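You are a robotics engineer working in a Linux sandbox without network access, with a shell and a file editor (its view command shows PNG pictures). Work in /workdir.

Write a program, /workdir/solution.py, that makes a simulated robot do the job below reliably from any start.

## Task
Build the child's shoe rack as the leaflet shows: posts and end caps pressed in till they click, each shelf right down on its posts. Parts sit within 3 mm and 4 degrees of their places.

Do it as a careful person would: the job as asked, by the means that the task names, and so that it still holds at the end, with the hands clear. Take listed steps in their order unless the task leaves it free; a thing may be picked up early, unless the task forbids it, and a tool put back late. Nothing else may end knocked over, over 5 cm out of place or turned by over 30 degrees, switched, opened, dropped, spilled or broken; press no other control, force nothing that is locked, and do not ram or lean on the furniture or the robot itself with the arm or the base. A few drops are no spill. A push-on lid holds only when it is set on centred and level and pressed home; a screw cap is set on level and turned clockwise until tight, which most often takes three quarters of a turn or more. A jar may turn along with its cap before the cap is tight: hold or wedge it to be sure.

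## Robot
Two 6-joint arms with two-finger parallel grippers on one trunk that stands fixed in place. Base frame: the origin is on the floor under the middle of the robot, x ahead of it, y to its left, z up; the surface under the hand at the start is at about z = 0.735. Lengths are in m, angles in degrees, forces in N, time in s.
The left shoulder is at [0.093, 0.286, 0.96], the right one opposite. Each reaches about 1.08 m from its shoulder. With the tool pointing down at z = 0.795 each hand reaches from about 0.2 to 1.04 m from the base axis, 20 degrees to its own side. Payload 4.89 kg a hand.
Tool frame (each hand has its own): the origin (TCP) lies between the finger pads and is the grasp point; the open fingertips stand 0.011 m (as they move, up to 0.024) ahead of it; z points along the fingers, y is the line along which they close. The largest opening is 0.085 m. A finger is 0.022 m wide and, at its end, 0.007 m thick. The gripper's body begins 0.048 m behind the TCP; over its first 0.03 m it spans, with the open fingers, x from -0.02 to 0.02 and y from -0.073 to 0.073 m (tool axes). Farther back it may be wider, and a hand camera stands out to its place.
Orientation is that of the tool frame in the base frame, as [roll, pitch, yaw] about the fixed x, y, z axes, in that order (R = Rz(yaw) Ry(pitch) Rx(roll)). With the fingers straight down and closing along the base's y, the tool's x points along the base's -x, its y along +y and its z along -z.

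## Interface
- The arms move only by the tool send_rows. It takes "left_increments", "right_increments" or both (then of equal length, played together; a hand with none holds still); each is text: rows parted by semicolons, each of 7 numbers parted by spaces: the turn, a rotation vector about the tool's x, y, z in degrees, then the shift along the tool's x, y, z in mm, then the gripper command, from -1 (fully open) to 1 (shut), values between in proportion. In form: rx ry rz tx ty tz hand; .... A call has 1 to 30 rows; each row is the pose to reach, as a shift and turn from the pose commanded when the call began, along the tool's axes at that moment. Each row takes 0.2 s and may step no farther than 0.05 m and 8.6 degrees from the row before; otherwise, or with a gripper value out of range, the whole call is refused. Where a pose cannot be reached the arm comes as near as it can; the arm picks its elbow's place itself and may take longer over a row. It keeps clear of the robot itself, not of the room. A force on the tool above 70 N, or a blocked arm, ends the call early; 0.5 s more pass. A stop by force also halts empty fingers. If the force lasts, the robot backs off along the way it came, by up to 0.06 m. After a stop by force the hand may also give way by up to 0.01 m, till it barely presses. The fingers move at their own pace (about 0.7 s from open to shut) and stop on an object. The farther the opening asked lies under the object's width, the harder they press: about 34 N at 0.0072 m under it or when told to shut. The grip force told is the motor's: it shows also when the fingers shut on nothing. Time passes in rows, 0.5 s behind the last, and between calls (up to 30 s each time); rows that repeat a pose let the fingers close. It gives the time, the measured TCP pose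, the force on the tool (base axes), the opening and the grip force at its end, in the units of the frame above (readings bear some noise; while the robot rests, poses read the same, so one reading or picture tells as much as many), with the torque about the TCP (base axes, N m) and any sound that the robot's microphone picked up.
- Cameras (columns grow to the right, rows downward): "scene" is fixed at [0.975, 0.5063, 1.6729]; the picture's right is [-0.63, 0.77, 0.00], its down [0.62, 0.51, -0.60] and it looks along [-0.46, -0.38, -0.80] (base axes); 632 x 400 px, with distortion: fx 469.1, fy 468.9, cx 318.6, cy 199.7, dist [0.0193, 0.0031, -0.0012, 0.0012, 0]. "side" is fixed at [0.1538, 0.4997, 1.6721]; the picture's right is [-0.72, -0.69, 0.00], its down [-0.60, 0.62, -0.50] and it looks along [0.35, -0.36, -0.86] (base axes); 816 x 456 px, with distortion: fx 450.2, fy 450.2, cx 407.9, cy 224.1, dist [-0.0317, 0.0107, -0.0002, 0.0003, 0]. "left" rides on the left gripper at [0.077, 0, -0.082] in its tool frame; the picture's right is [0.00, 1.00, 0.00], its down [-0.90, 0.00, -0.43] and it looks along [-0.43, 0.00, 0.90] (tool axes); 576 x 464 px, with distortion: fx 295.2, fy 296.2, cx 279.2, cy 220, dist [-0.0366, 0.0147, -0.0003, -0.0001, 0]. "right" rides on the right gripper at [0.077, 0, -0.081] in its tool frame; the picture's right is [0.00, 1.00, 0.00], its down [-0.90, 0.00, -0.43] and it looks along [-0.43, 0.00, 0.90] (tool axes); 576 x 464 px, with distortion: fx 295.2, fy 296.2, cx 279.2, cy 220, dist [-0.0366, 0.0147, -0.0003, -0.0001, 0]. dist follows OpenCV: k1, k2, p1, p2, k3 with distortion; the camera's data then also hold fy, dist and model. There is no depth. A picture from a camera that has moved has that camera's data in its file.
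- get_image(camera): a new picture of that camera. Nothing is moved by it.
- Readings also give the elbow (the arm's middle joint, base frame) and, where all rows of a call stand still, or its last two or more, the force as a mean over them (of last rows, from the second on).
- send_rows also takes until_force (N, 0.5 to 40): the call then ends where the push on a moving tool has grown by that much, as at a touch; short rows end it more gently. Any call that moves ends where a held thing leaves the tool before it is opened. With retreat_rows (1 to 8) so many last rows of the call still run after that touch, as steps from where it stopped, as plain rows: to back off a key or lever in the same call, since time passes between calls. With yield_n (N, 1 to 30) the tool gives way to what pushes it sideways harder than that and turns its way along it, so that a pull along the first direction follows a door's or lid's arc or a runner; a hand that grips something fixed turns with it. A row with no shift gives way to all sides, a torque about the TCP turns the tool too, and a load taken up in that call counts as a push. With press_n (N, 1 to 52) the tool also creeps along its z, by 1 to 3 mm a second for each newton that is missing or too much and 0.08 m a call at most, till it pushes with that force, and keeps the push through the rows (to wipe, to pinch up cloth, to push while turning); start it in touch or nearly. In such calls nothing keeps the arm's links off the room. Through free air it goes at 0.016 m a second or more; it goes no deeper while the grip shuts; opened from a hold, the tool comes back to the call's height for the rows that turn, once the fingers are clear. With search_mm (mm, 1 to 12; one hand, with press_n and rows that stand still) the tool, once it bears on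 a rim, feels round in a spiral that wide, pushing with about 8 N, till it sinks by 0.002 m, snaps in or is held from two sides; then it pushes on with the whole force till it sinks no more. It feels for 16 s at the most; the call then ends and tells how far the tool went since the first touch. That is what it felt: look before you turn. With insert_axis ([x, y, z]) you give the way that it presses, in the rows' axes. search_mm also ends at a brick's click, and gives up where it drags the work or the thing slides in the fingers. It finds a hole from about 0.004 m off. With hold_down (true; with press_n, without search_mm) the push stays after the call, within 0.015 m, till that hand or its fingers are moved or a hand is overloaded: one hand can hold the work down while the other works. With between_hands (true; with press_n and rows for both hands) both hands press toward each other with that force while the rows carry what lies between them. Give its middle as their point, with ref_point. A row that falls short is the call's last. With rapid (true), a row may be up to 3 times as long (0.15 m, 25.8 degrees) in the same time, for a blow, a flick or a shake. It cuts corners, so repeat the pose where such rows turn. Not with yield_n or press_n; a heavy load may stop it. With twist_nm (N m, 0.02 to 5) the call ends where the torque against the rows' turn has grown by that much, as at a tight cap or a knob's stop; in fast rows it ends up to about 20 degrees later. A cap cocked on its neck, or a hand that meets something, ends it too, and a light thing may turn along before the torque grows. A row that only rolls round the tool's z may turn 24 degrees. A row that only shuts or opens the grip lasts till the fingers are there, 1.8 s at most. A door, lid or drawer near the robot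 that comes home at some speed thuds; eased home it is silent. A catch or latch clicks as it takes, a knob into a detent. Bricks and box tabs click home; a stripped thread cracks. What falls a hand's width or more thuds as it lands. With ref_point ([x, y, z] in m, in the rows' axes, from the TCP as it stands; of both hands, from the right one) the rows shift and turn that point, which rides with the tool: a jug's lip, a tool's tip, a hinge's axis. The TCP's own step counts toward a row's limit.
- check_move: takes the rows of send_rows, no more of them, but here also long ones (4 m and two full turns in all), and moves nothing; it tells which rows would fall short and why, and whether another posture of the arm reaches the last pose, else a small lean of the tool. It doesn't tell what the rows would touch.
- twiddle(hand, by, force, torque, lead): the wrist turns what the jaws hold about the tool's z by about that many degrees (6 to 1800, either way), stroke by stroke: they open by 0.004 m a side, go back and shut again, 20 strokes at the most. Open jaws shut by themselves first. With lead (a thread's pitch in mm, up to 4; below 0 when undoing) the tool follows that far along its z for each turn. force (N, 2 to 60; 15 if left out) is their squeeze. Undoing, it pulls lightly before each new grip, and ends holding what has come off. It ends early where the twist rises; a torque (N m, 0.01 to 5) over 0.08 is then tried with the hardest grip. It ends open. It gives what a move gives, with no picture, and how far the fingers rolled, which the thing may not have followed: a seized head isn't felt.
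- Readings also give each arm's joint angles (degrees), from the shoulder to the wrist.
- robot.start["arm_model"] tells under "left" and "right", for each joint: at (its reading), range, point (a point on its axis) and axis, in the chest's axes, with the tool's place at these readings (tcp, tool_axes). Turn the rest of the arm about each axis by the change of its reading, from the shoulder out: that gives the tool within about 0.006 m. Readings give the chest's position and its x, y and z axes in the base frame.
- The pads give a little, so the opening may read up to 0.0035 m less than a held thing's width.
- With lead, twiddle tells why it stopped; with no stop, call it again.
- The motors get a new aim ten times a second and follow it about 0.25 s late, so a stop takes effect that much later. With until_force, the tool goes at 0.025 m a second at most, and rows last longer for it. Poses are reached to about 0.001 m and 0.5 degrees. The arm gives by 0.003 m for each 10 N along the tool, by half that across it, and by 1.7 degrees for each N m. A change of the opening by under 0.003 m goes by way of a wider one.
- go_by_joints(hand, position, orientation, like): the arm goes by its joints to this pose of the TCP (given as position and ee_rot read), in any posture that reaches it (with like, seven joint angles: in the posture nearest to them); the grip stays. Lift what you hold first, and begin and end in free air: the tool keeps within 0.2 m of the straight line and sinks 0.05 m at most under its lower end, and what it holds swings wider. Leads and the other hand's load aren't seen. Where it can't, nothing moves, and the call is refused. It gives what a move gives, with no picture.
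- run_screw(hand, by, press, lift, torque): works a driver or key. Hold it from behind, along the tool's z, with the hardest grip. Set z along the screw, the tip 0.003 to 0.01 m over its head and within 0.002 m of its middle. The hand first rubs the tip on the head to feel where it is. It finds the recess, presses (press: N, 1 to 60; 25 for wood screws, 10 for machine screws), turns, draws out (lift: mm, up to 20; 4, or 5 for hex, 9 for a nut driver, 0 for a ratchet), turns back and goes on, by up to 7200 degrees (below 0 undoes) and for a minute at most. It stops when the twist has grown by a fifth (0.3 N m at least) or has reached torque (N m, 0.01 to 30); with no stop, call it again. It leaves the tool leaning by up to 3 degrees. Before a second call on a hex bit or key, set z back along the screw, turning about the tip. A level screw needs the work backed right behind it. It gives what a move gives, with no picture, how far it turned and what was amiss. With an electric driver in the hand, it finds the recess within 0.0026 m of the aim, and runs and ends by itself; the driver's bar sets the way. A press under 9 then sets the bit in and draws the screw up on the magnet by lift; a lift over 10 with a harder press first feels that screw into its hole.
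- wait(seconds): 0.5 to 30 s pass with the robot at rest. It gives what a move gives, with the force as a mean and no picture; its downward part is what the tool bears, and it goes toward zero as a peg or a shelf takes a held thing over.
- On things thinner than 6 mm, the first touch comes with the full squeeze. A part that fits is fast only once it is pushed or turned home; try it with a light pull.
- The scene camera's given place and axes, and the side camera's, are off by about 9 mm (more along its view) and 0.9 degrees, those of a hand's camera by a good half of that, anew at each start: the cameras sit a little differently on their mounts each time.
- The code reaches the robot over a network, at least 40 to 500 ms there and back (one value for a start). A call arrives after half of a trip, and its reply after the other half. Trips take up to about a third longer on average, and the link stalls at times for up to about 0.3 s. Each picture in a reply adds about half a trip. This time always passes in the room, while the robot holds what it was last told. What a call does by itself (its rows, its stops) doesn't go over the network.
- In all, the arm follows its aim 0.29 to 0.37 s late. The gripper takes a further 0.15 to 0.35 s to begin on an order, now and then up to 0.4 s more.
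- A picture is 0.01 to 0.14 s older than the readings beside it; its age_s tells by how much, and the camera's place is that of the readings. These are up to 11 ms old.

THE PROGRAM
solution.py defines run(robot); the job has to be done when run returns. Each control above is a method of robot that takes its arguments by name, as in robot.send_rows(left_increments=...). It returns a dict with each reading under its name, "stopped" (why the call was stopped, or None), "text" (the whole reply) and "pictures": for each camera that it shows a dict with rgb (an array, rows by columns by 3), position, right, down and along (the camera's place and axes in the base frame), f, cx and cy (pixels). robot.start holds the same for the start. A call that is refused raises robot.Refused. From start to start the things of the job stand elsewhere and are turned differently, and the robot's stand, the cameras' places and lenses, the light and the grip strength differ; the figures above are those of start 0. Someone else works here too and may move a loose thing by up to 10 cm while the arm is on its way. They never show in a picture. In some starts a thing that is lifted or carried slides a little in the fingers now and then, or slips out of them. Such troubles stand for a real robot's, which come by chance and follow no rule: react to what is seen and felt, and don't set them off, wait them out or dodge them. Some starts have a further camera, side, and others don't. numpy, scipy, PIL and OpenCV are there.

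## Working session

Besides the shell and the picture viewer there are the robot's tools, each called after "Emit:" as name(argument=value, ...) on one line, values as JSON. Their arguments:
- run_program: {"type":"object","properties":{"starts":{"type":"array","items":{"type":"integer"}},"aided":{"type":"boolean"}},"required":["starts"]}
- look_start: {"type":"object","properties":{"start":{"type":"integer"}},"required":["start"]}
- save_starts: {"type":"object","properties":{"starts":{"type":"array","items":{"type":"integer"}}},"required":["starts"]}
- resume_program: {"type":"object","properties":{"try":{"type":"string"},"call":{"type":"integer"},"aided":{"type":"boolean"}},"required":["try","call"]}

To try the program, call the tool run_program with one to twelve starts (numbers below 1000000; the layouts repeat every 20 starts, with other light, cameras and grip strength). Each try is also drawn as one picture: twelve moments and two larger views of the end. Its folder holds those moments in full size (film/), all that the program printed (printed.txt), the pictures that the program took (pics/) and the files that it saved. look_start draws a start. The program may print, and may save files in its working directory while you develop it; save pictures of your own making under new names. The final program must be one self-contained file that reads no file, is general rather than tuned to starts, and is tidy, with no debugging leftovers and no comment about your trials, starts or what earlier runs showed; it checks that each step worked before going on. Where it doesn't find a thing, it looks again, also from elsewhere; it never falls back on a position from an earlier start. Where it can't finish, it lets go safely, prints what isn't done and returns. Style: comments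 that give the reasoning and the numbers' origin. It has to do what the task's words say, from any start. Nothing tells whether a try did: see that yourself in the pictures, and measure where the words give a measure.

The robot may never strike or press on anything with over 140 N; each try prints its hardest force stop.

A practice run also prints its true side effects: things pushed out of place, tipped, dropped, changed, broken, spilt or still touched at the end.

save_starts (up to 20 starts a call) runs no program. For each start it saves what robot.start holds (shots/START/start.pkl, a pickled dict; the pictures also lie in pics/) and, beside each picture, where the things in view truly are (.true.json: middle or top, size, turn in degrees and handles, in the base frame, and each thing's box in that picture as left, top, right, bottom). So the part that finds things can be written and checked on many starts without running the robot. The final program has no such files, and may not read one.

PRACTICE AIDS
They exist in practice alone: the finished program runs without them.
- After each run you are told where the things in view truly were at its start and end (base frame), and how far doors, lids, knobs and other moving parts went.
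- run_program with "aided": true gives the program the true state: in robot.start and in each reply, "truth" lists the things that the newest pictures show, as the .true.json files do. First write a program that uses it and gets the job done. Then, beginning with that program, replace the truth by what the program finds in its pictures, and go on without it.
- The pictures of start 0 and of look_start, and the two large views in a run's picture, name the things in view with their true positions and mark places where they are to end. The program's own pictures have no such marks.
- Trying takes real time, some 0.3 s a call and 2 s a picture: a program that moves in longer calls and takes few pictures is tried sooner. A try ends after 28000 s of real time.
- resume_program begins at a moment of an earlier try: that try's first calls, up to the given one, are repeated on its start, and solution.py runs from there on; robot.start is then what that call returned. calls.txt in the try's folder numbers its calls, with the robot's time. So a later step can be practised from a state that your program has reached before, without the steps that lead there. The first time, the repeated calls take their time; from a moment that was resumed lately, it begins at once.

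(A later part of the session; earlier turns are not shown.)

View /workdir/runs/014_start0/film.png

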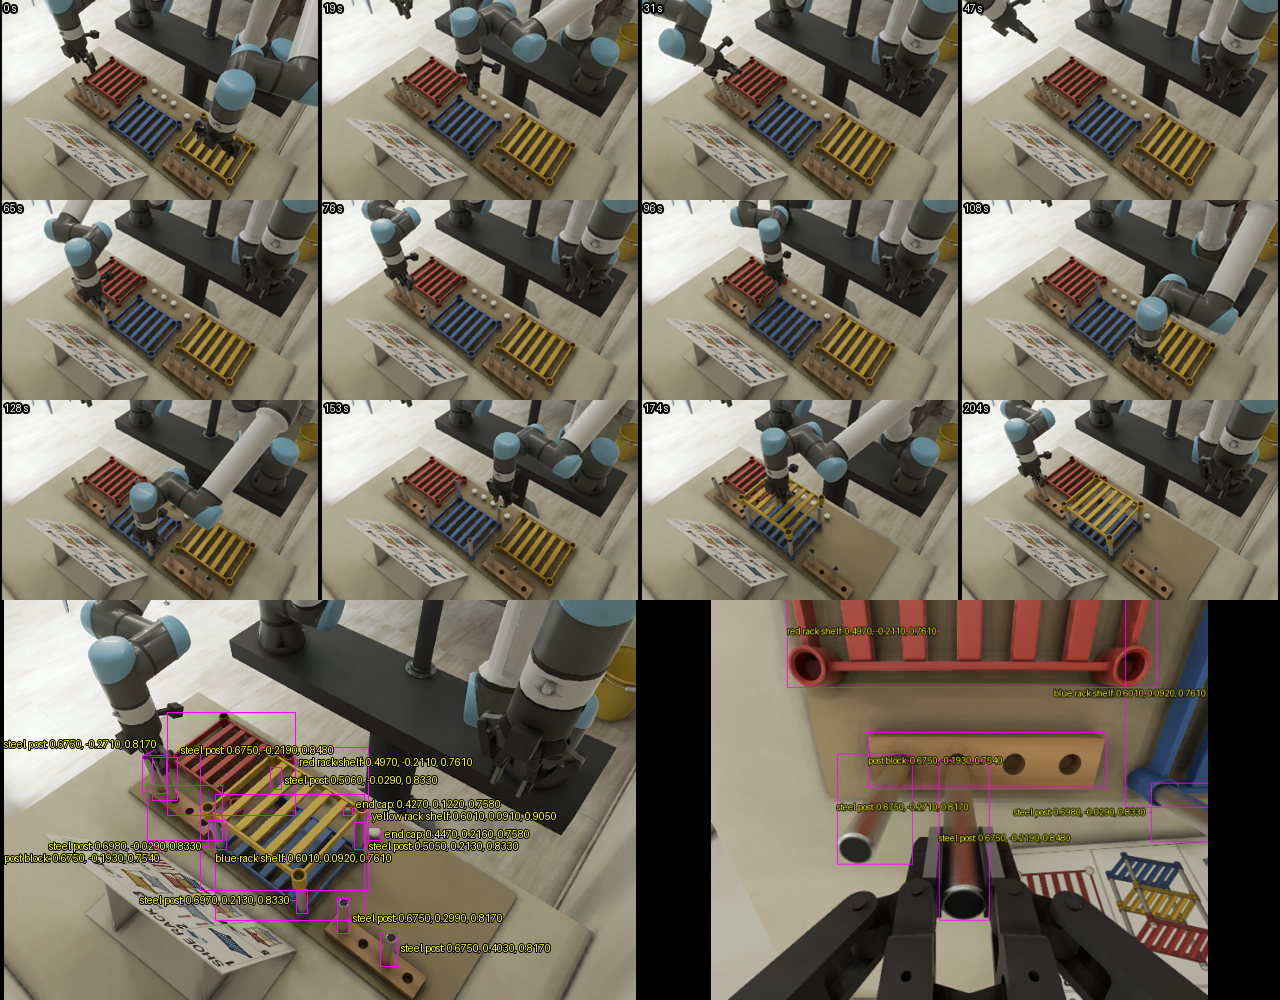

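```bash
cd /workdir && ls && cat build.py && cat src/a_parts.py && cat src/b_vision.py
```

```text
aided1.py
ba0.py
build.py
core.py
lib0.py
mont.py
pics
runs
shots
solution.py
src
start0
tmp
import sys,glob
parts=sorted(glob.glob('/workdir/src/[a-y]_*.py'))
core=''.join(open(f).read() for f in parts)
open('/workdir/core.py','w').write(core)
if len(sys.argv)>1:
    extra=''.join('\n\n'+open('/workdir/src/'+f+'.py').read() for f in sys.argv[1:] if f!='final')
    open('/workdir/solution.py','w').write(core+extra)
"""Build the child's shoe rack: blue shelf, four posts, yellow shelf, four posts,
red shelf, four end caps, in the order that the leaflet shows.

Everything is measured with the hand cameras, by laying the outlines of the parts'
models on the edges in the pictures. Each part is looked at before it is grasped,
again in the fingers, and again over its place; a click, the depth reached and a
last look tell whether it is home. A part that has fallen is searched for, set
upright and fitted like any other.

Lengths are in m, angles in degrees, forces in N. A pose is a 4 x 4 matrix.
"""
import itertools

import cv2
import numpy as np
from numpy.linalg import inv, norm
from scipy.ndimage import map_coordinates
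from scipy.spatial import ConvexHull, cKDTree
from scipy.spatial.transform import Rotation

# ------------------------------------------------------------------ poses

UP = np.array([0.0, 0.0, 1.0])


def frame(place=(0, 0, 0), axes=np.eye(3)):
    pose = np.eye(4)
    pose[:3, :3], pose[:3, 3] = axes, place
    return pose


def apply(pose, points):
    return np.asarray(points, float) @ pose[:3, :3].T + pose[:3, 3]


def shifted(pose, by):
    return frame(by) @ pose


def twist(six):
    """The pose for a shift and a rotation vector (in radians)."""
    return frame(six[:3], cv2.Rodrigues(np.array(six[3:6], float))[0])


def turn(order, angles):
    return Rotation.from_euler(order, angles, degrees=True).as_matrix()


def rotvec(axes):
    return Rotation.from_matrix(axes).as_rotvec()


def down(yaw=0.0, pitch=0.0, roll=0.0):
    """Tool axes, fingers down, camera on the robot's side; pitch < 0 leans the wrist that way."""
    return turn('xyz', [roll, pitch, yaw]) @ np.diag([-1.0, 1.0, -1.0])


def swing(start, end):
    """The shortest rotation that takes one unit vector to another."""
    axis = np.cross(start, end)
    angle = np.arctan2(norm(axis), np.dot(start, end))
    return Rotation.from_rotvec(axis / max(norm(axis), 1e-12) * angle).as_matrix()


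def tilt(pose):
    return np.degrees(np.arccos(np.clip(pose[2, 2], -1, 1)))


def heading(pose):
    return np.degrees(np.arctan2(pose[1, 0], pose[0, 0]))


def between(start, end, stride, angle=7.5):
    """Poses after start, up to end, at most stride and angle apart (a row may turn 8.6)."""
    shift, spin = end[:3, 3] - start[:3, 3], rotvec(start[:3, :3].T @ end[:3, :3])
    count = int(max(norm(shift) / stride, np.degrees(norm(spin)) / angle)) + 1
    return [shifted(start @ twist([0, 0, 0, *spin * k / count]), shift * k / count)
            for k in range(1, count + 1)]


# ------------------------------------------------------------------ the parts
# Sizes are those of the kit, measured from calibrated pictures. A shelf's origin is
# its middle, with x along the slats; that of a peg (post or cap) is the middle of
# its foot, with z along it.

TABLE = 0.735                 # given as approximate; the true height is measured
BOARD = 0.008                 # thickness of the work board that the kit lies on
SHELVES = ('blue', 'yellow', 'red')   # bottom to top, as on the leaflet
CORNERS = [np.array([x, y, 0.0]) for x in (0.096, -0.096) for y in (-0.121, 0.121)]
RIM = 0.018                   # a socket's mouth above and below the shelf's middle
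DEPTH = 0.016                 # how far a peg goes into a socket
SLAT_TOP = 0.0113
LENGTH = {'post': 0.14, 'cap': 0.0295}
WIDTH = {'post': 0.019, 'cap': 0.028, 'shelf': 0.018}   # where the fingers take hold
STOREY = LENGTH['post'] + 2 * (RIM - DEPTH)
BLOCK_FLOOR = 0.004           # a post in its wooden block stands this far above the board


def lathe(profile, at=(0, 0, 0)):
    """Corners of a body of revolution with a profile of (radius, height) pairs."""
    angle = np.linspace(0, 2 * np.pi, 32, endpoint=False)
    return np.vstack([np.c_[r * np.cos(angle), r * np.sin(angle), np.full(32, z)]
                      for r, z in profile]) + at


def bar(middle, half, bevel=0.001):
    """Corners of a box with bevelled edges."""
    signs = np.array(list(itertools.product((-1, 1), repeat=3)))
    return np.vstack([middle + signs * (half - bevel * (1 - axis)) for axis in np.eye(3)])


# Each solid is a list of convex pieces.
SOLID = {
    'shelf': [bar((0, 0.041 * k, 0.0062), (0.096, 0.0089, 0.0051)) for k in range(-2, 3)]
    + [bar((0.096 * s, 0, 0.0032), (0.0029, 0.110, 0.0096)) for s in (-1, 1)]
    + [bar((0, 0.121 * s, 0.0032), (0.085, 0.0029, 0.0096)) for s in (-1, 1)]
    + [lathe([(0.0128, -RIM), (0.0138, -0.017), (0.0138, 0.017), (0.0128, RIM)], corner)
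       for corner in CORNERS],
    'post': [lathe([(0.008, 0), (0.0095, 0.0015), (0.0095, 0.1385), (0.008, 0.14)])],
    'cap': [lathe([(0.0085, 0), (0.0095, 0.001), (0.0095, 0.0155)]),
            lathe([(0.014, 0.0155), (0.014, 0.0256), (0.010, 0.0295)])],
    'block': [bar((0, 0, 0.011), (0.025, 0.105, 0.011))],
}
BORES = [lathe([(0.0098, 0.0155)], corner) for corner in CORNERS]   # below the chamfer
POST_TOP = [lathe([(0.0078, 0.14)])]                                # the tube's dark inside


def filled(pieces, spacing=0.004):
    """Points that fill a solid, for the checks of clearance."""
    points = []
    for piece in pieces:
        grid = np.array(list(itertools.product(*[
            np.linspace(low, high, int((high - low) / spacing) + 2)
            for low, high in zip(piece.min(0), piece.max(0))])))
        faces = ConvexHull(piece).equations
        points.append(grid[(grid @ faces[:, :3].T + faces[:, 3]).max(1) < 0.001])
    return np.vstack(points)


CLOUD = {kind: filled(pieces) for kind, pieces in SOLID.items()}


class Part:
    """A post, cap, shelf (named by its colour) or block, and where it is believed to be."""

    def __init__(self, name, pose):
        self.name, self.pose = name, pose
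        self.kind = 'shelf' if name in SHELVES else name

    @property
    def middle(self):
        return apply(self.pose, UP * LENGTH.get(self.kind, 0) / 2)


def finger_balls(opening):
    """Balls (x, y, z, radius) in the tool frame that cover the fingers and their links.

    A fingertip rides on a link 0.05715 long, so it moves ahead as the grip closes:
    from 0.011 to 0.024 before the TCP, as the robot's description says.
    """
    y = max(opening, 0) / 2
    z = np.sqrt(0.05715 ** 2 - (y - 0.0048) ** 2) - 0.0766
    swung = np.arcsin(0.0376 / 0.05715) - np.arcsin((y - 0.0048) / 0.05715) - 0.12
    knee = (0.0306 + 0.0317 * np.cos(swung), 0.0317 * np.sin(swung) - 0.083)
    links = [  # the two ends (y, z), half the thickness, half the width along x
        ((y + 0.0035, z + 0.041), (y + 0.0035, z + 0.008), 0.0035, 0.011),
        ((y + 0.008, z + 0.024), (y + 0.011, z + 0.002), 0.005, 0.008),
        ((y + 0.010, z), (y + 0.026, z - 0.0065), 0.007, 0.0135),
        ((y + 0.026, z - 0.0065), knee, 0.007, 0.0135),
        ((y + 0.008, z), (0.0127, -0.0766), 0.007, 0.0195),
        (knee, (0.0306, -0.083), 0.007, 0.0135),
        ((0.005, -0.059), (0.02, -0.059), 0.011, 0.022)]
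    return np.array([
        (x, side * u, v, radius)
        for start, end, radius, half in links
        for u, v in np.linspace(start, end, int(norm(np.subtract(start, end)) / radius / 1.2) + 2)
        for x in np.linspace(radius - half, half - radius, int(1.5 * (half / radius - 1)) + 2)
        for side in (-1, 1)])


# The rest of the hand, with about 0.005 to spare: its body up to the flange, the
# camera on its stalk, and the box opposite the camera.
HAND_BALLS = np.array([(0, 0, z, 0.046) for z in (-0.1, -0.13, -0.16, -0.19)] + [
    (0.08, 0, -0.095, 0.03), (0.05, 0, -0.11, 0.025), (-0.045, 0, -0.095, 0.03)])


# ------------------------------------------------------------------ seeing

# Colours are told by ratios of the channels, which hardly change with the light.
# Each shelf has weights for log R, G, B and a bound between it and the wood.
HUE = {'blue': ((-1, 0, 1), 0.25), 'red': ((1, -1, 0), 0.52), 'yellow': ((-1, 2, -1), 0.42)}
CELL = 0.002                  # a pixel of the plan views that are searched


def cue_of(colours, cue):
    """How much colours look like a shelf's plastic, a white cap or a dark hole."""
    logs = np.log(colours + 8)
    if cue in HUE:
        return logs @ np.float32(HUE[cue][0])
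    if cue == 'white':
        return 1.2 * logs.min(-1) - logs.max(-1)
    return -logs.max(-1)


def sample(image, pixels, order=1):
    return map_coordinates(image, [pixels[..., 1], pixels[..., 0]], order=order, mode='nearest')


def camera_pose(picture):
    axes = np.array([picture['right'], picture['down'], picture['along']]).T
    return frame(picture['position'], Rotation.from_matrix(axes).as_matrix())


class View:
    """A hand camera's picture, undistorted, with its pose and what the fingers hide."""

    def __init__(self, picture, mount, error, opening):
        self.lens = np.array([[picture['f'], 0, picture['cx']],
                              [0, picture['fy'], picture['cy']], [0, 0, 1]])
        size = picture['rgb'].shape[1::-1]
        maps = cv2.initUndistortRectifyMap(self.lens, np.array(picture['dist'], float), None,
                                           self.lens, size, cv2.CV_32FC1)
        rgb = cv2.remap(picture['rgb'], *maps, cv2.INTER_CUBIC, borderMode=cv2.BORDER_REPLICATE)
        self.rgb = cv2.GaussianBlur(rgb.astype(np.float32), (0, 0), 0.6)
        self.told = camera_pose(picture)
        self.tool = self.told @ inv(mount)
        self.correct(error)
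        self.hidden = np.ones(size[::-1], np.uint8)
        self.hidden[3:-3, 3:-3] = 0
        balls = finger_balls(opening)
        spots = apply(self.eye @ self.tool, balls[:, :3])
        for depth, (u, v), radius in zip(spots[:, 2], self.pixels(spots), balls[:, 3]):
            if depth > 0.015:
                cv2.circle(self.hidden, (int(u), int(v)), int(picture['f'] * radius / depth + 3), 1, -1)

    def correct(self, error):
        """Allow for how the camera sits on its mount; eye takes the base frame to its own."""
        self.eye = inv(self.told @ twist(error))
        self.place = inv(self.eye)[:3, 3]

    def pixels(self, points):
        return (points @ self.lens.T)[..., :2] / np.maximum(points[..., 2:], 1e-3)

    def hull(self, points):
        """Pixels of a convex piece's corners, and the indices of those on its outline."""
        pixels = self.pixels(points)
        return pixels, cv2.convexHull(pixels.astype(np.float32), returnPoints=False)[:, 0]

    def cover(self, mask, pieces, seen_as):
        """Paint into mask what these pieces, at that pose before the camera, cover."""
        for piece in pieces:
            points = apply(seen_as, piece)
            if points[:, 2].min() > 0.01:
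                pixels, rim = self.hull(points)
                cv2.fillConvexPoly(mask, np.int32(pixels[rim] * 16), 1, shift=4)
        return mask

    def plan(self, image, corner, size):
        """An image of this view as a map of the level plane through corner; NaN if unseen."""
        cells = frame(corner) @ np.array([[0, CELL, 0], [CELL, 0, 0], [0, 0, 0], [0, 0, 1]])
        image = np.where(self.hidden, np.nan, image).astype(np.float32)
        return cv2.warpPerspective(image, self.lens @ (self.eye @ cells)[:3], size[::-1],
                                   flags=cv2.INTER_LINEAR | cv2.WARP_INVERSE_MAP, borderValue=np.nan)


def outline(view, pieces, seen_as, spacing=4):
    """Model points, about spacing pixels apart, on the visible outline, and its normals."""
    points, normals = [np.zeros((0, 3))], [np.zeros((0, 2))]
    for piece in pieces:
        seen = apply(seen_as, piece)
        if seen[:, 2].min() < 0.01:
            continue
        pixels, a = view.hull(seen)
        b = np.roll(a, -1)
        side = pixels[b] - pixels[a]
        length = norm(side, axis=1) + 1e-9
        ends = np.cumsum(length)
        way = np.linspace(0, ends[-1], int(np.clip(ends[-1] / spacing, 16, 400)), endpoint=False)
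        k = np.searchsorted(ends, way, 'right')
        share = 1 - (ends[k] - way) / length[k]
        share *= seen[a[k], 2] / (share * seen[a[k], 2] + (1 - share) * seen[b[k], 2])  # perspective
        points.append(piece[a[k]] + (piece[b[k]] - piece[a[k]]) * share[:, None])
        normals.append(side[k, ::-1] * (1, -1) / length[k, None])
    points, normals = np.vstack(points), np.vstack(normals)
    pixels = view.pixels(apply(seen_as, points))
    covered = view.cover(view.hidden.copy(), pieces, seen_as)
    lost = (sample(view.hidden, pixels, 0) | sample(covered, pixels + 2.5 * normals, 0)
            | sample(covered, pixels + 4 * normals, 0))
    return points[lost == 0], normals[lost == 0]


def edges(view, pixels, normals, cue, reach):
    """For each pixel the offset along its normal of the best edge within reach, and its strength.

    The cue chooses the edge (with 'any', every change of colour counts). Its exact place
    comes from the plain colours, since a logarithm would draw it to the darker side.
    """
    offsets = np.arange(-reach - 1.5, reach + 1.6, 0.5)
    line = pixels[:, None] + normals[:, None] * offsets[:, None]
    colours = np.stack([sample(view.rgb[..., c], line) for c in range(3)], -1)
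    if cue == 'any':
        slope = norm(np.gradient(np.log(colours + 8), 0.5, axis=1), axis=2) / np.sqrt(3)
    else:
        slope = -np.gradient(cue_of(colours, cue), 0.5, axis=1)
    best = 3 + (slope * np.exp(-0.2 * (offsets / reach) ** 2))[:, 3:-3].argmax(1)
    row, near = np.arange(len(pixels)), best[:, None] + np.arange(-3, 4)
    strength = slope[row, best] * (slope[row, best] > 0.97 * slope[row[:, None], near].max(1))
    weight = np.einsum('ijc,ic->ij', np.gradient(colours, axis=1)[row[:, None], near],
                       colours[row, best + 3] - colours[row, best - 3])
    weight = np.maximum(weight - 0.4 * weight.max(1, keepdims=True), 0) + 1e-9
    return (weight * offsets[near]).sum(1) / weight.sum(1), strength


FAINT = 0.02   # the least change of a cue per pixel that is an edge and not grain


def match(view, pieces, cue, seen_as, reach):
    """Outline points with their normals, and the pixels and strengths of the edges found."""
    points, normals = outline(view, pieces, seen_as, 4 if cue in HUE else 2)
    seen = apply(seen_as, points)
    if cue == 'bore':   # beyond some 42 degrees the near rim hides the chamfer's edge
        open_to_view = -seen @ seen_as[:3, 2] > 0.74 * norm(seen, axis=1)
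        points, normals, seen = points[open_to_view], normals[open_to_view], seen[open_to_view]
    pixels = view.pixels(seen)
    offset, strength = edges(view, pixels, normals, cue, reach)
    return points, normals, pixels + normals * offset[:, None], strength


def track(sights, spread, reaches):
    """Find the numbers x that lay the outlines on the pictures' edges (robust Gauss-Newton).

    A sight is (view, pieces, cue, pose before the camera as a function of x). x is expected
    within spread of zero; the search reaches fewer pixels each round. Also gives, for each
    sight, how many outline points lie within a pixel of an edge and how many are visible.
    """
    x, prior = np.zeros(len(spread)), np.array(spread, float) ** -2

    def misses(x):
        return [np.sum((view.pixels(apply(seen_as(x), points)) - goal) * normals, 1)[strength > FAINT]
                for (view, _, _, seen_as), (points, normals, goal, strength) in zip(sights, found)]

    for reach in reaches:
        found = [match(view, pieces, cue, seen_as(x), reach) for view, pieces, cue, seen_as in sights]
        for _ in range(3):
            miss = np.concatenate(misses(x))
            slopes = np.stack([(np.concatenate(misses(x + nudge * 1e-5)) - miss) / 1e-5
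                               for nudge in np.eye(len(x))], 1)
            weighted = slopes.T / (1 + (4 * miss / reach) ** 2)
            x = x - np.linalg.solve(weighted @ slopes + np.diag(prior), weighted @ miss + prior * x)
    return x, np.array([(np.sum(abs(miss) < 1), len(f[0])) for miss, f in zip(misses(x), found)])


def marks(part, free=range(4)):
    """What is looked for of a part: (pieces, cue) pairs. free names a shelf's empty sockets."""
    if part.kind == 'shelf':
        return [(SOLID['shelf'], part.name), ([BORES[k] for k in free], 'bore')]
    if part.kind == 'cap':
        return [(SOLID['cap'], 'white')]
    return [(POST_TOP, 'dark'), (SOLID['post'], 'any')]


def fit(views, looks, pose, spread, pivot=None, reaches=(7, 4, 2)):
    """Refine a pose; gives it and the share of the first mark's outline that the pictures bear out.

    spread says how far it may shift (m) along and turn (degrees) about the axes of pivot.
    """
    pivot = frame(pose[:3, 3]) if pivot is None else pivot
    rest = inv(pivot) @ pose
    sights = [(view, pieces, cue, lambda x, start=view.eye @ pivot: start @ twist(x) @ rest)
              for pieces, cue in looks for view in views]
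    x, tally = track(sights, np.r_[spread[:3], np.radians(spread[3:])], reaches)
    hits, visible = tally[:len(views)].sum(0)
    return pivot @ twist(x) @ rest, hits / max(visible, 16)


def likeliest(views, looks, poses):
    """Of several poses, the one at which the outline has the clearest edges close by."""
    def score(pose):
        strengths = [match(view, pieces, cue, view.eye @ pose, 1.5)[3] for pieces, cue in looks for view in views]
        return sum(np.sqrt(np.maximum(s, 0)).sum() / (len(s) + 10) for s in strengths)
    return max(poses, key=score)


def window(middle, half):
    """Corner and size in cells of a plan view that reaches half (x, y) round middle."""
    return np.array(middle) - (*half, 0), tuple(int(2 * h / CELL) for h in half)


def search_shelf(view, colour, middle, half=(0.45, 0.7)):
    """The level pose, at the height of middle, at which a shelf best explains its colour."""
    corner, size = window(middle + UP * SLAT_TOP / 2, half)
    plan = np.nan_to_num(view.plan(np.sign(cue_of(view.rgb, colour) - HUE[colour][1]), corner, size))
    plan = cv2.resize(plan, None, fx=0.5, fy=0.5, interpolation=cv2.INTER_AREA)
    best = (-np.inf, None)
    for yaw in range(-90, 90, 3):
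        # +1 on the plastic, a little below 0 in the gaps and round the shelf.
        pattern = np.zeros((101, 101), np.float32)
        for pieces, value in (([bar((0, 0, 0), (0.125, 0.15, 0.01))], -0.7), (SOLID['shelf'], 1)):
            for piece in pieces:
                cells = (piece @ turn('z', yaw).T)[:, 1::-1] / (2 * CELL) + 50
                cv2.fillConvexPoly(pattern, cv2.convexHull(np.int32(cells * 16)), value, shift=4)
        score = cv2.filter2D(plan, -1, pattern, borderType=cv2.BORDER_CONSTANT)
        cell = np.array(np.unravel_index(score.argmax(), score.shape))
        if score.max() > best[0]:
            place = [*(corner[:2] + (2 * cell + 0.5) * CELL), middle[2]]
            best = (score.max(), frame(place, turn('z', yaw)))
    return best[1]


def peaks(score, corner, least, apart):
    """(score, place) of the summits of a plan of scores, best first."""
    score = np.nan_to_num(score, nan=-9).astype(np.float32)
    cells = np.argwhere((score > least) & (score == cv2.dilate(score, np.ones((int(apart / CELL) | 1,) * 2))))
    return sorted(((score[i, j], corner + (i * CELL, j * CELL, 0)) for i, j in cells), key=lambda p: -p[0])


def spot_scores(view, kind, corner, size):
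    """How much each cell stands out from all round it as a post's dark top or a white cap."""
    logs = np.log(view.rgb + 8)
    light = logs.max(-1) - np.median(logs.max(-1)[view.hidden == 0])
    colour = np.ptp(logs, axis=-1)   # below 0.3 for grey under any colour cast; wood has 0.35 and more
    if kind == 'post':
        image, wrong, radii = -light - colour / 2, (light > -0.4) | (colour > 0.4), (0.004, 0.011)
    else:
        image, wrong, radii = cue_of(view.rgb, 'white'), (light < 0) | (colour > 0.35), (0.006, 0.024)
    plan, compass = view.plan(image, corner, size), np.arange(8) * np.pi / 4
    inside, outside = [
        np.sort([np.roll(plan, cells, (0, 1)) for cells in
                 np.rint(np.c_[np.cos(compass), np.sin(compass)] * radius / CELL).astype(int)], 0)
        for radius in radii]
    return (inside[1] - outside[-3]) * (1 - view.plan(wrong, corner, size))
```

```bash
cd /workdir && cat src/c_motion.py
```

```text
# ------------------------------------------------------------------ moving

OPEN = 0.085
SLOW = 0.003    # m a row (0.015 m/s) where a touch is expected
CARRY = 0.02    # m a row (0.1 m/s) with a part in the fingers
WRIST = 0.242   # from the TCP back to where the last two joints' axes cross


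class Trouble(Exception):
    """A step did not work; the text says what was seen or felt."""


class Dropped(Trouble):
    """The part is no longer in the fingers."""


class Arm:
    """One arm with its camera, and the part (load) that it holds at the pose grip."""

    def __init__(self, robot, name):
        self.robot, self.name, self.side = robot, name, 1 if name == 'left' else -1
        self.width, self.load, self.grip, self.sounds = OPEN, None, None, ''
        self.read(robot.start)
        self.model = {key: np.array(value, float) for key, value in robot.start['arm_model'][name].items()}
        self.chest = frame(robot.start['chest position'], np.array(robot.start['chest axes']).T)
        self.tool_at_start = inv(self.chest) @ self.pose
        self.mount = inv(self.pose) @ camera_pose(robot.start['pictures'][name])
        self.camera_error = np.zeros(6)

    def read(self, reply):
        self.pose = frame(reply[self.name + '_position'], turn('xyz', reply[self.name + '_ee_rot']))
        self.joints = np.array(reply[self.name + '_joint angles'], float)
        self.opening = reply[self.name + '_opening']
        self.sounds += str(reply.get('heard') or '')
        if self.load and self.opening < WIDTH[self.load.kind] / 2:
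            name, self.load = self.load.name, None
            raise Dropped(f'the {name} has left the fingers')

    def look(self):
        reply = self.robot.get_image(camera=self.name)
        self.sounds += str(reply.get('heard') or '')
        view = View(reply['pictures'][self.name], self.mount, self.camera_error, self.opening)
        self.pose = view.tool   # newer and finer than the last reading
        return view

    def rows(self, poses):
        """Rows from the measured pose: the commanded one isn't told, and the two drift apart."""
        steps = [inv(self.pose) @ pose for pose in poses]
        return {self.name + '_increments': '; '.join(
            ' '.join('%.3f' % number for number in
                     (*np.degrees(rotvec(step[:3, :3])), *step[:3, 3] * 1000, 1 - 2 * self.width / OPEN))
            for step in steps)}

    def move(self, *goals, stride=0.04, **guard):
        """Go through the goals in straight lines; False if the robot stopped on the way."""
        poses = [pose for start, end in zip((self.pose, *goals), goals) for pose in between(start, end, stride)]
        for first in range(0, len(poses), 30):
            reply = self.robot.send_rows(**self.rows(poses[first:first + 30]), **guard)
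            self.read(reply)
            if reply['stopped']:
                return False
        return True

    def rise(self, by, stride=CARRY):
        self.move(shifted(self.pose, UP * by), stride=stride)

    def set_fingers(self, width):
        self.width = width
        self.move(self.pose)

    def settle(self, goal, points=((0, 0, 0),), within=0.0006):
        """Bring these points of the tool frame to where goal has them.

        A move ends a millimetre and half a degree off, so what is left is asked for again.
        """
        for attempt in range(6):
            miss = apply(goal, points) - apply(self.pose, points)
            if norm(miss[:, :2], axis=1).max() < within and abs(miss[:, 2].mean()) < 0.0015:
                return
            with_turn = attempt == 0 or (len(points) > 1 and attempt < 3)
            self.move(goal if with_turn else shifted(self.pose, 0.8 * miss.mean(0)), stride=CARRY / 2)

    def links(self, joints):
        """For each joint, the pose that takes the arm's model to where that link now is."""
        poses = [self.chest]
        for angle, axis, point in zip(np.radians(joints - self.model['at']), self.model['axis'], self.model['point']):
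            poses.append(poses[-1] @ frame(point) @ twist([0, 0, 0, *axis * angle]) @ frame(-point))
        return np.array(poses[1:])

    def joint_points(self, links):
        return np.einsum('kij,kj->ki', links[:, :3, :3], self.model['point']) + links[:, :3, 3]

    def solve(self, goal, joints):
        """Joint angles for a pose, in the posture of the given ones; None if out of reach."""
        for _ in range(30):
            links = self.links(joints)
            tool = links[-1] @ self.tool_at_start
            miss = np.r_[goal[:3, 3] - tool[:3, 3], rotvec(goal[:3, :3] @ tool[:3, :3].T)]
            if norm(miss) < 0.002:
                low, high = self.model['range'].T
                spare = 6 * (high > low)   # degrees kept from the ends of each range
                return joints if np.all((joints >= low + spare) & (joints <= high - spare)) else None
            axes = np.einsum('kij,kj->ki', links[:, :3, :3], self.model['axis'])
            slopes = np.c_[np.cross(axes, tool[:3, 3] - self.joint_points(links)), axes]
            change = slopes @ np.linalg.solve(slopes.T @ slopes + 1e-4 * np.eye(6), miss)
            joints = joints + np.degrees(change) * min(1, 0.3 / abs(change).max())
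        return None

    def body_balls(self, pose, joints):
        """Balls that cover the forearm, the wrist's housings and the hand without its fingers."""
        elbow, first, second = self.joint_points(self.links(joints))[3:6]
        wrist = apply(pose, (0, 0, -WRIST))
        return np.vstack([np.c_[np.linspace(elbow, first, 6), np.full(6, 0.06)],
                          np.c_[[second, (first + second) / 2, (second + wrist) / 2, wrist], np.full(4, 0.065)],
                          np.c_[apply(pose, HAND_BALLS[:, :3]), HAND_BALLS[:, 3]]])


# The workplace, in the layout's frame: on the table, under the middle of the bottom
# shelf's place, x away from the robot.
BOARD_AREA = np.array([(-0.23, -0.45), (0.12, 0.45)])
TABLE_EDGE = -0.25
WALL = 0.594                  # on the left


def from_leaflet(points):
    """Distance from a wedge that holds the leaflet's stand, which leans back and may be turned."""
    x, y, z = np.transpose(points)
    return np.max([(0.135 + 0.45 * z - x) / 1.1, abs(y + 0.03) - 0.25, z - 0.275], 0)


def on_board(points):
    return np.all((points[..., :2] > BOARD_AREA[0]) & (points[..., :2] < BOARD_AREA[1]), -1)


class Room:
    """All that an arm must keep clear of: workplace, parts and the other arm."""

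    def __init__(self, layout, parts, other_arm):
        self.to_layout = inv(layout)
        self.tree = cKDTree(np.vstack([np.zeros((1, 3))] + [apply(part.pose, CLOUD[part.kind]) for part in parts]),
                            balanced_tree=False)
        self.other = other_arm.body_balls(other_arm.pose, other_arm.joints)

    def gap(self, points, radii=0.0):
        """The least room, up to some centimetres, between these balls and anything else."""
        local = apply(self.to_layout, points)
        other = norm(points[:, None] - self.other[:, :3], axis=2) - self.other[:, 3] - 0.03
        return np.min(np.min([local[:, 2] - BOARD * on_board(local), WALL - local[:, 1], from_leaflet(local),
                              self.tree.query(points, distance_upper_bound=np.max(radii) + 0.06)[0],
                              other.min(1)], 0) - radii)

    def allows(self, arm, poses, margin, width, load=None, joints=None):
        """The joint angles at the last pose if all can be reached with margin to spare, else None.

        load: points in the tool frame that are carried along.
        """
        fingers, joints = finger_balls(width), arm.joints if joints is None else joints
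        for pose in poses:
            if self.gap(apply(pose, fingers[:, :3]), fingers[:, 3]) < margin:
                return None
            if load is not None and self.gap(apply(pose, load)) < margin:
                return None
        for pose in poses:
            joints = arm.solve(pose, joints)
            if joints is None:
                return None
            body = arm.body_balls(pose, joints)
            if self.gap(body[:, :3], body[:, 3]) < margin:
                return None
        return joints

    def route(self, arm, goal, width):
        """Corners of the lowest clear way to goal: up as far as needed, across, and down."""
        load = None
        if arm.load:
            cloud = CLOUD[arm.load.kind]
            load = apply(arm.grip, cloud[::max(1, len(cloud) // 500)])
        lowest = min(arm.pose[2, 3], goal[2, 3])
        for height in np.arange(lowest, max(lowest + 0.01, TABLE + 0.56), 0.02):
            up, over = [shifted(pose, UP * max(0, height - pose[2, 3])) for pose in (arm.pose, goal)]
            joints = self.allows(arm, [up] + between(up, over, 0.025), 0.015, width, load)
            if joints is not None and self.allows(arm, between(over, goal, 0.02), 0.0, width, load, joints) is not None:
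                return [corner for corner, end in ((up, arm.pose), (over, goal)) if corner[2, 3] > end[2, 3]] + [goal]
        return None
```

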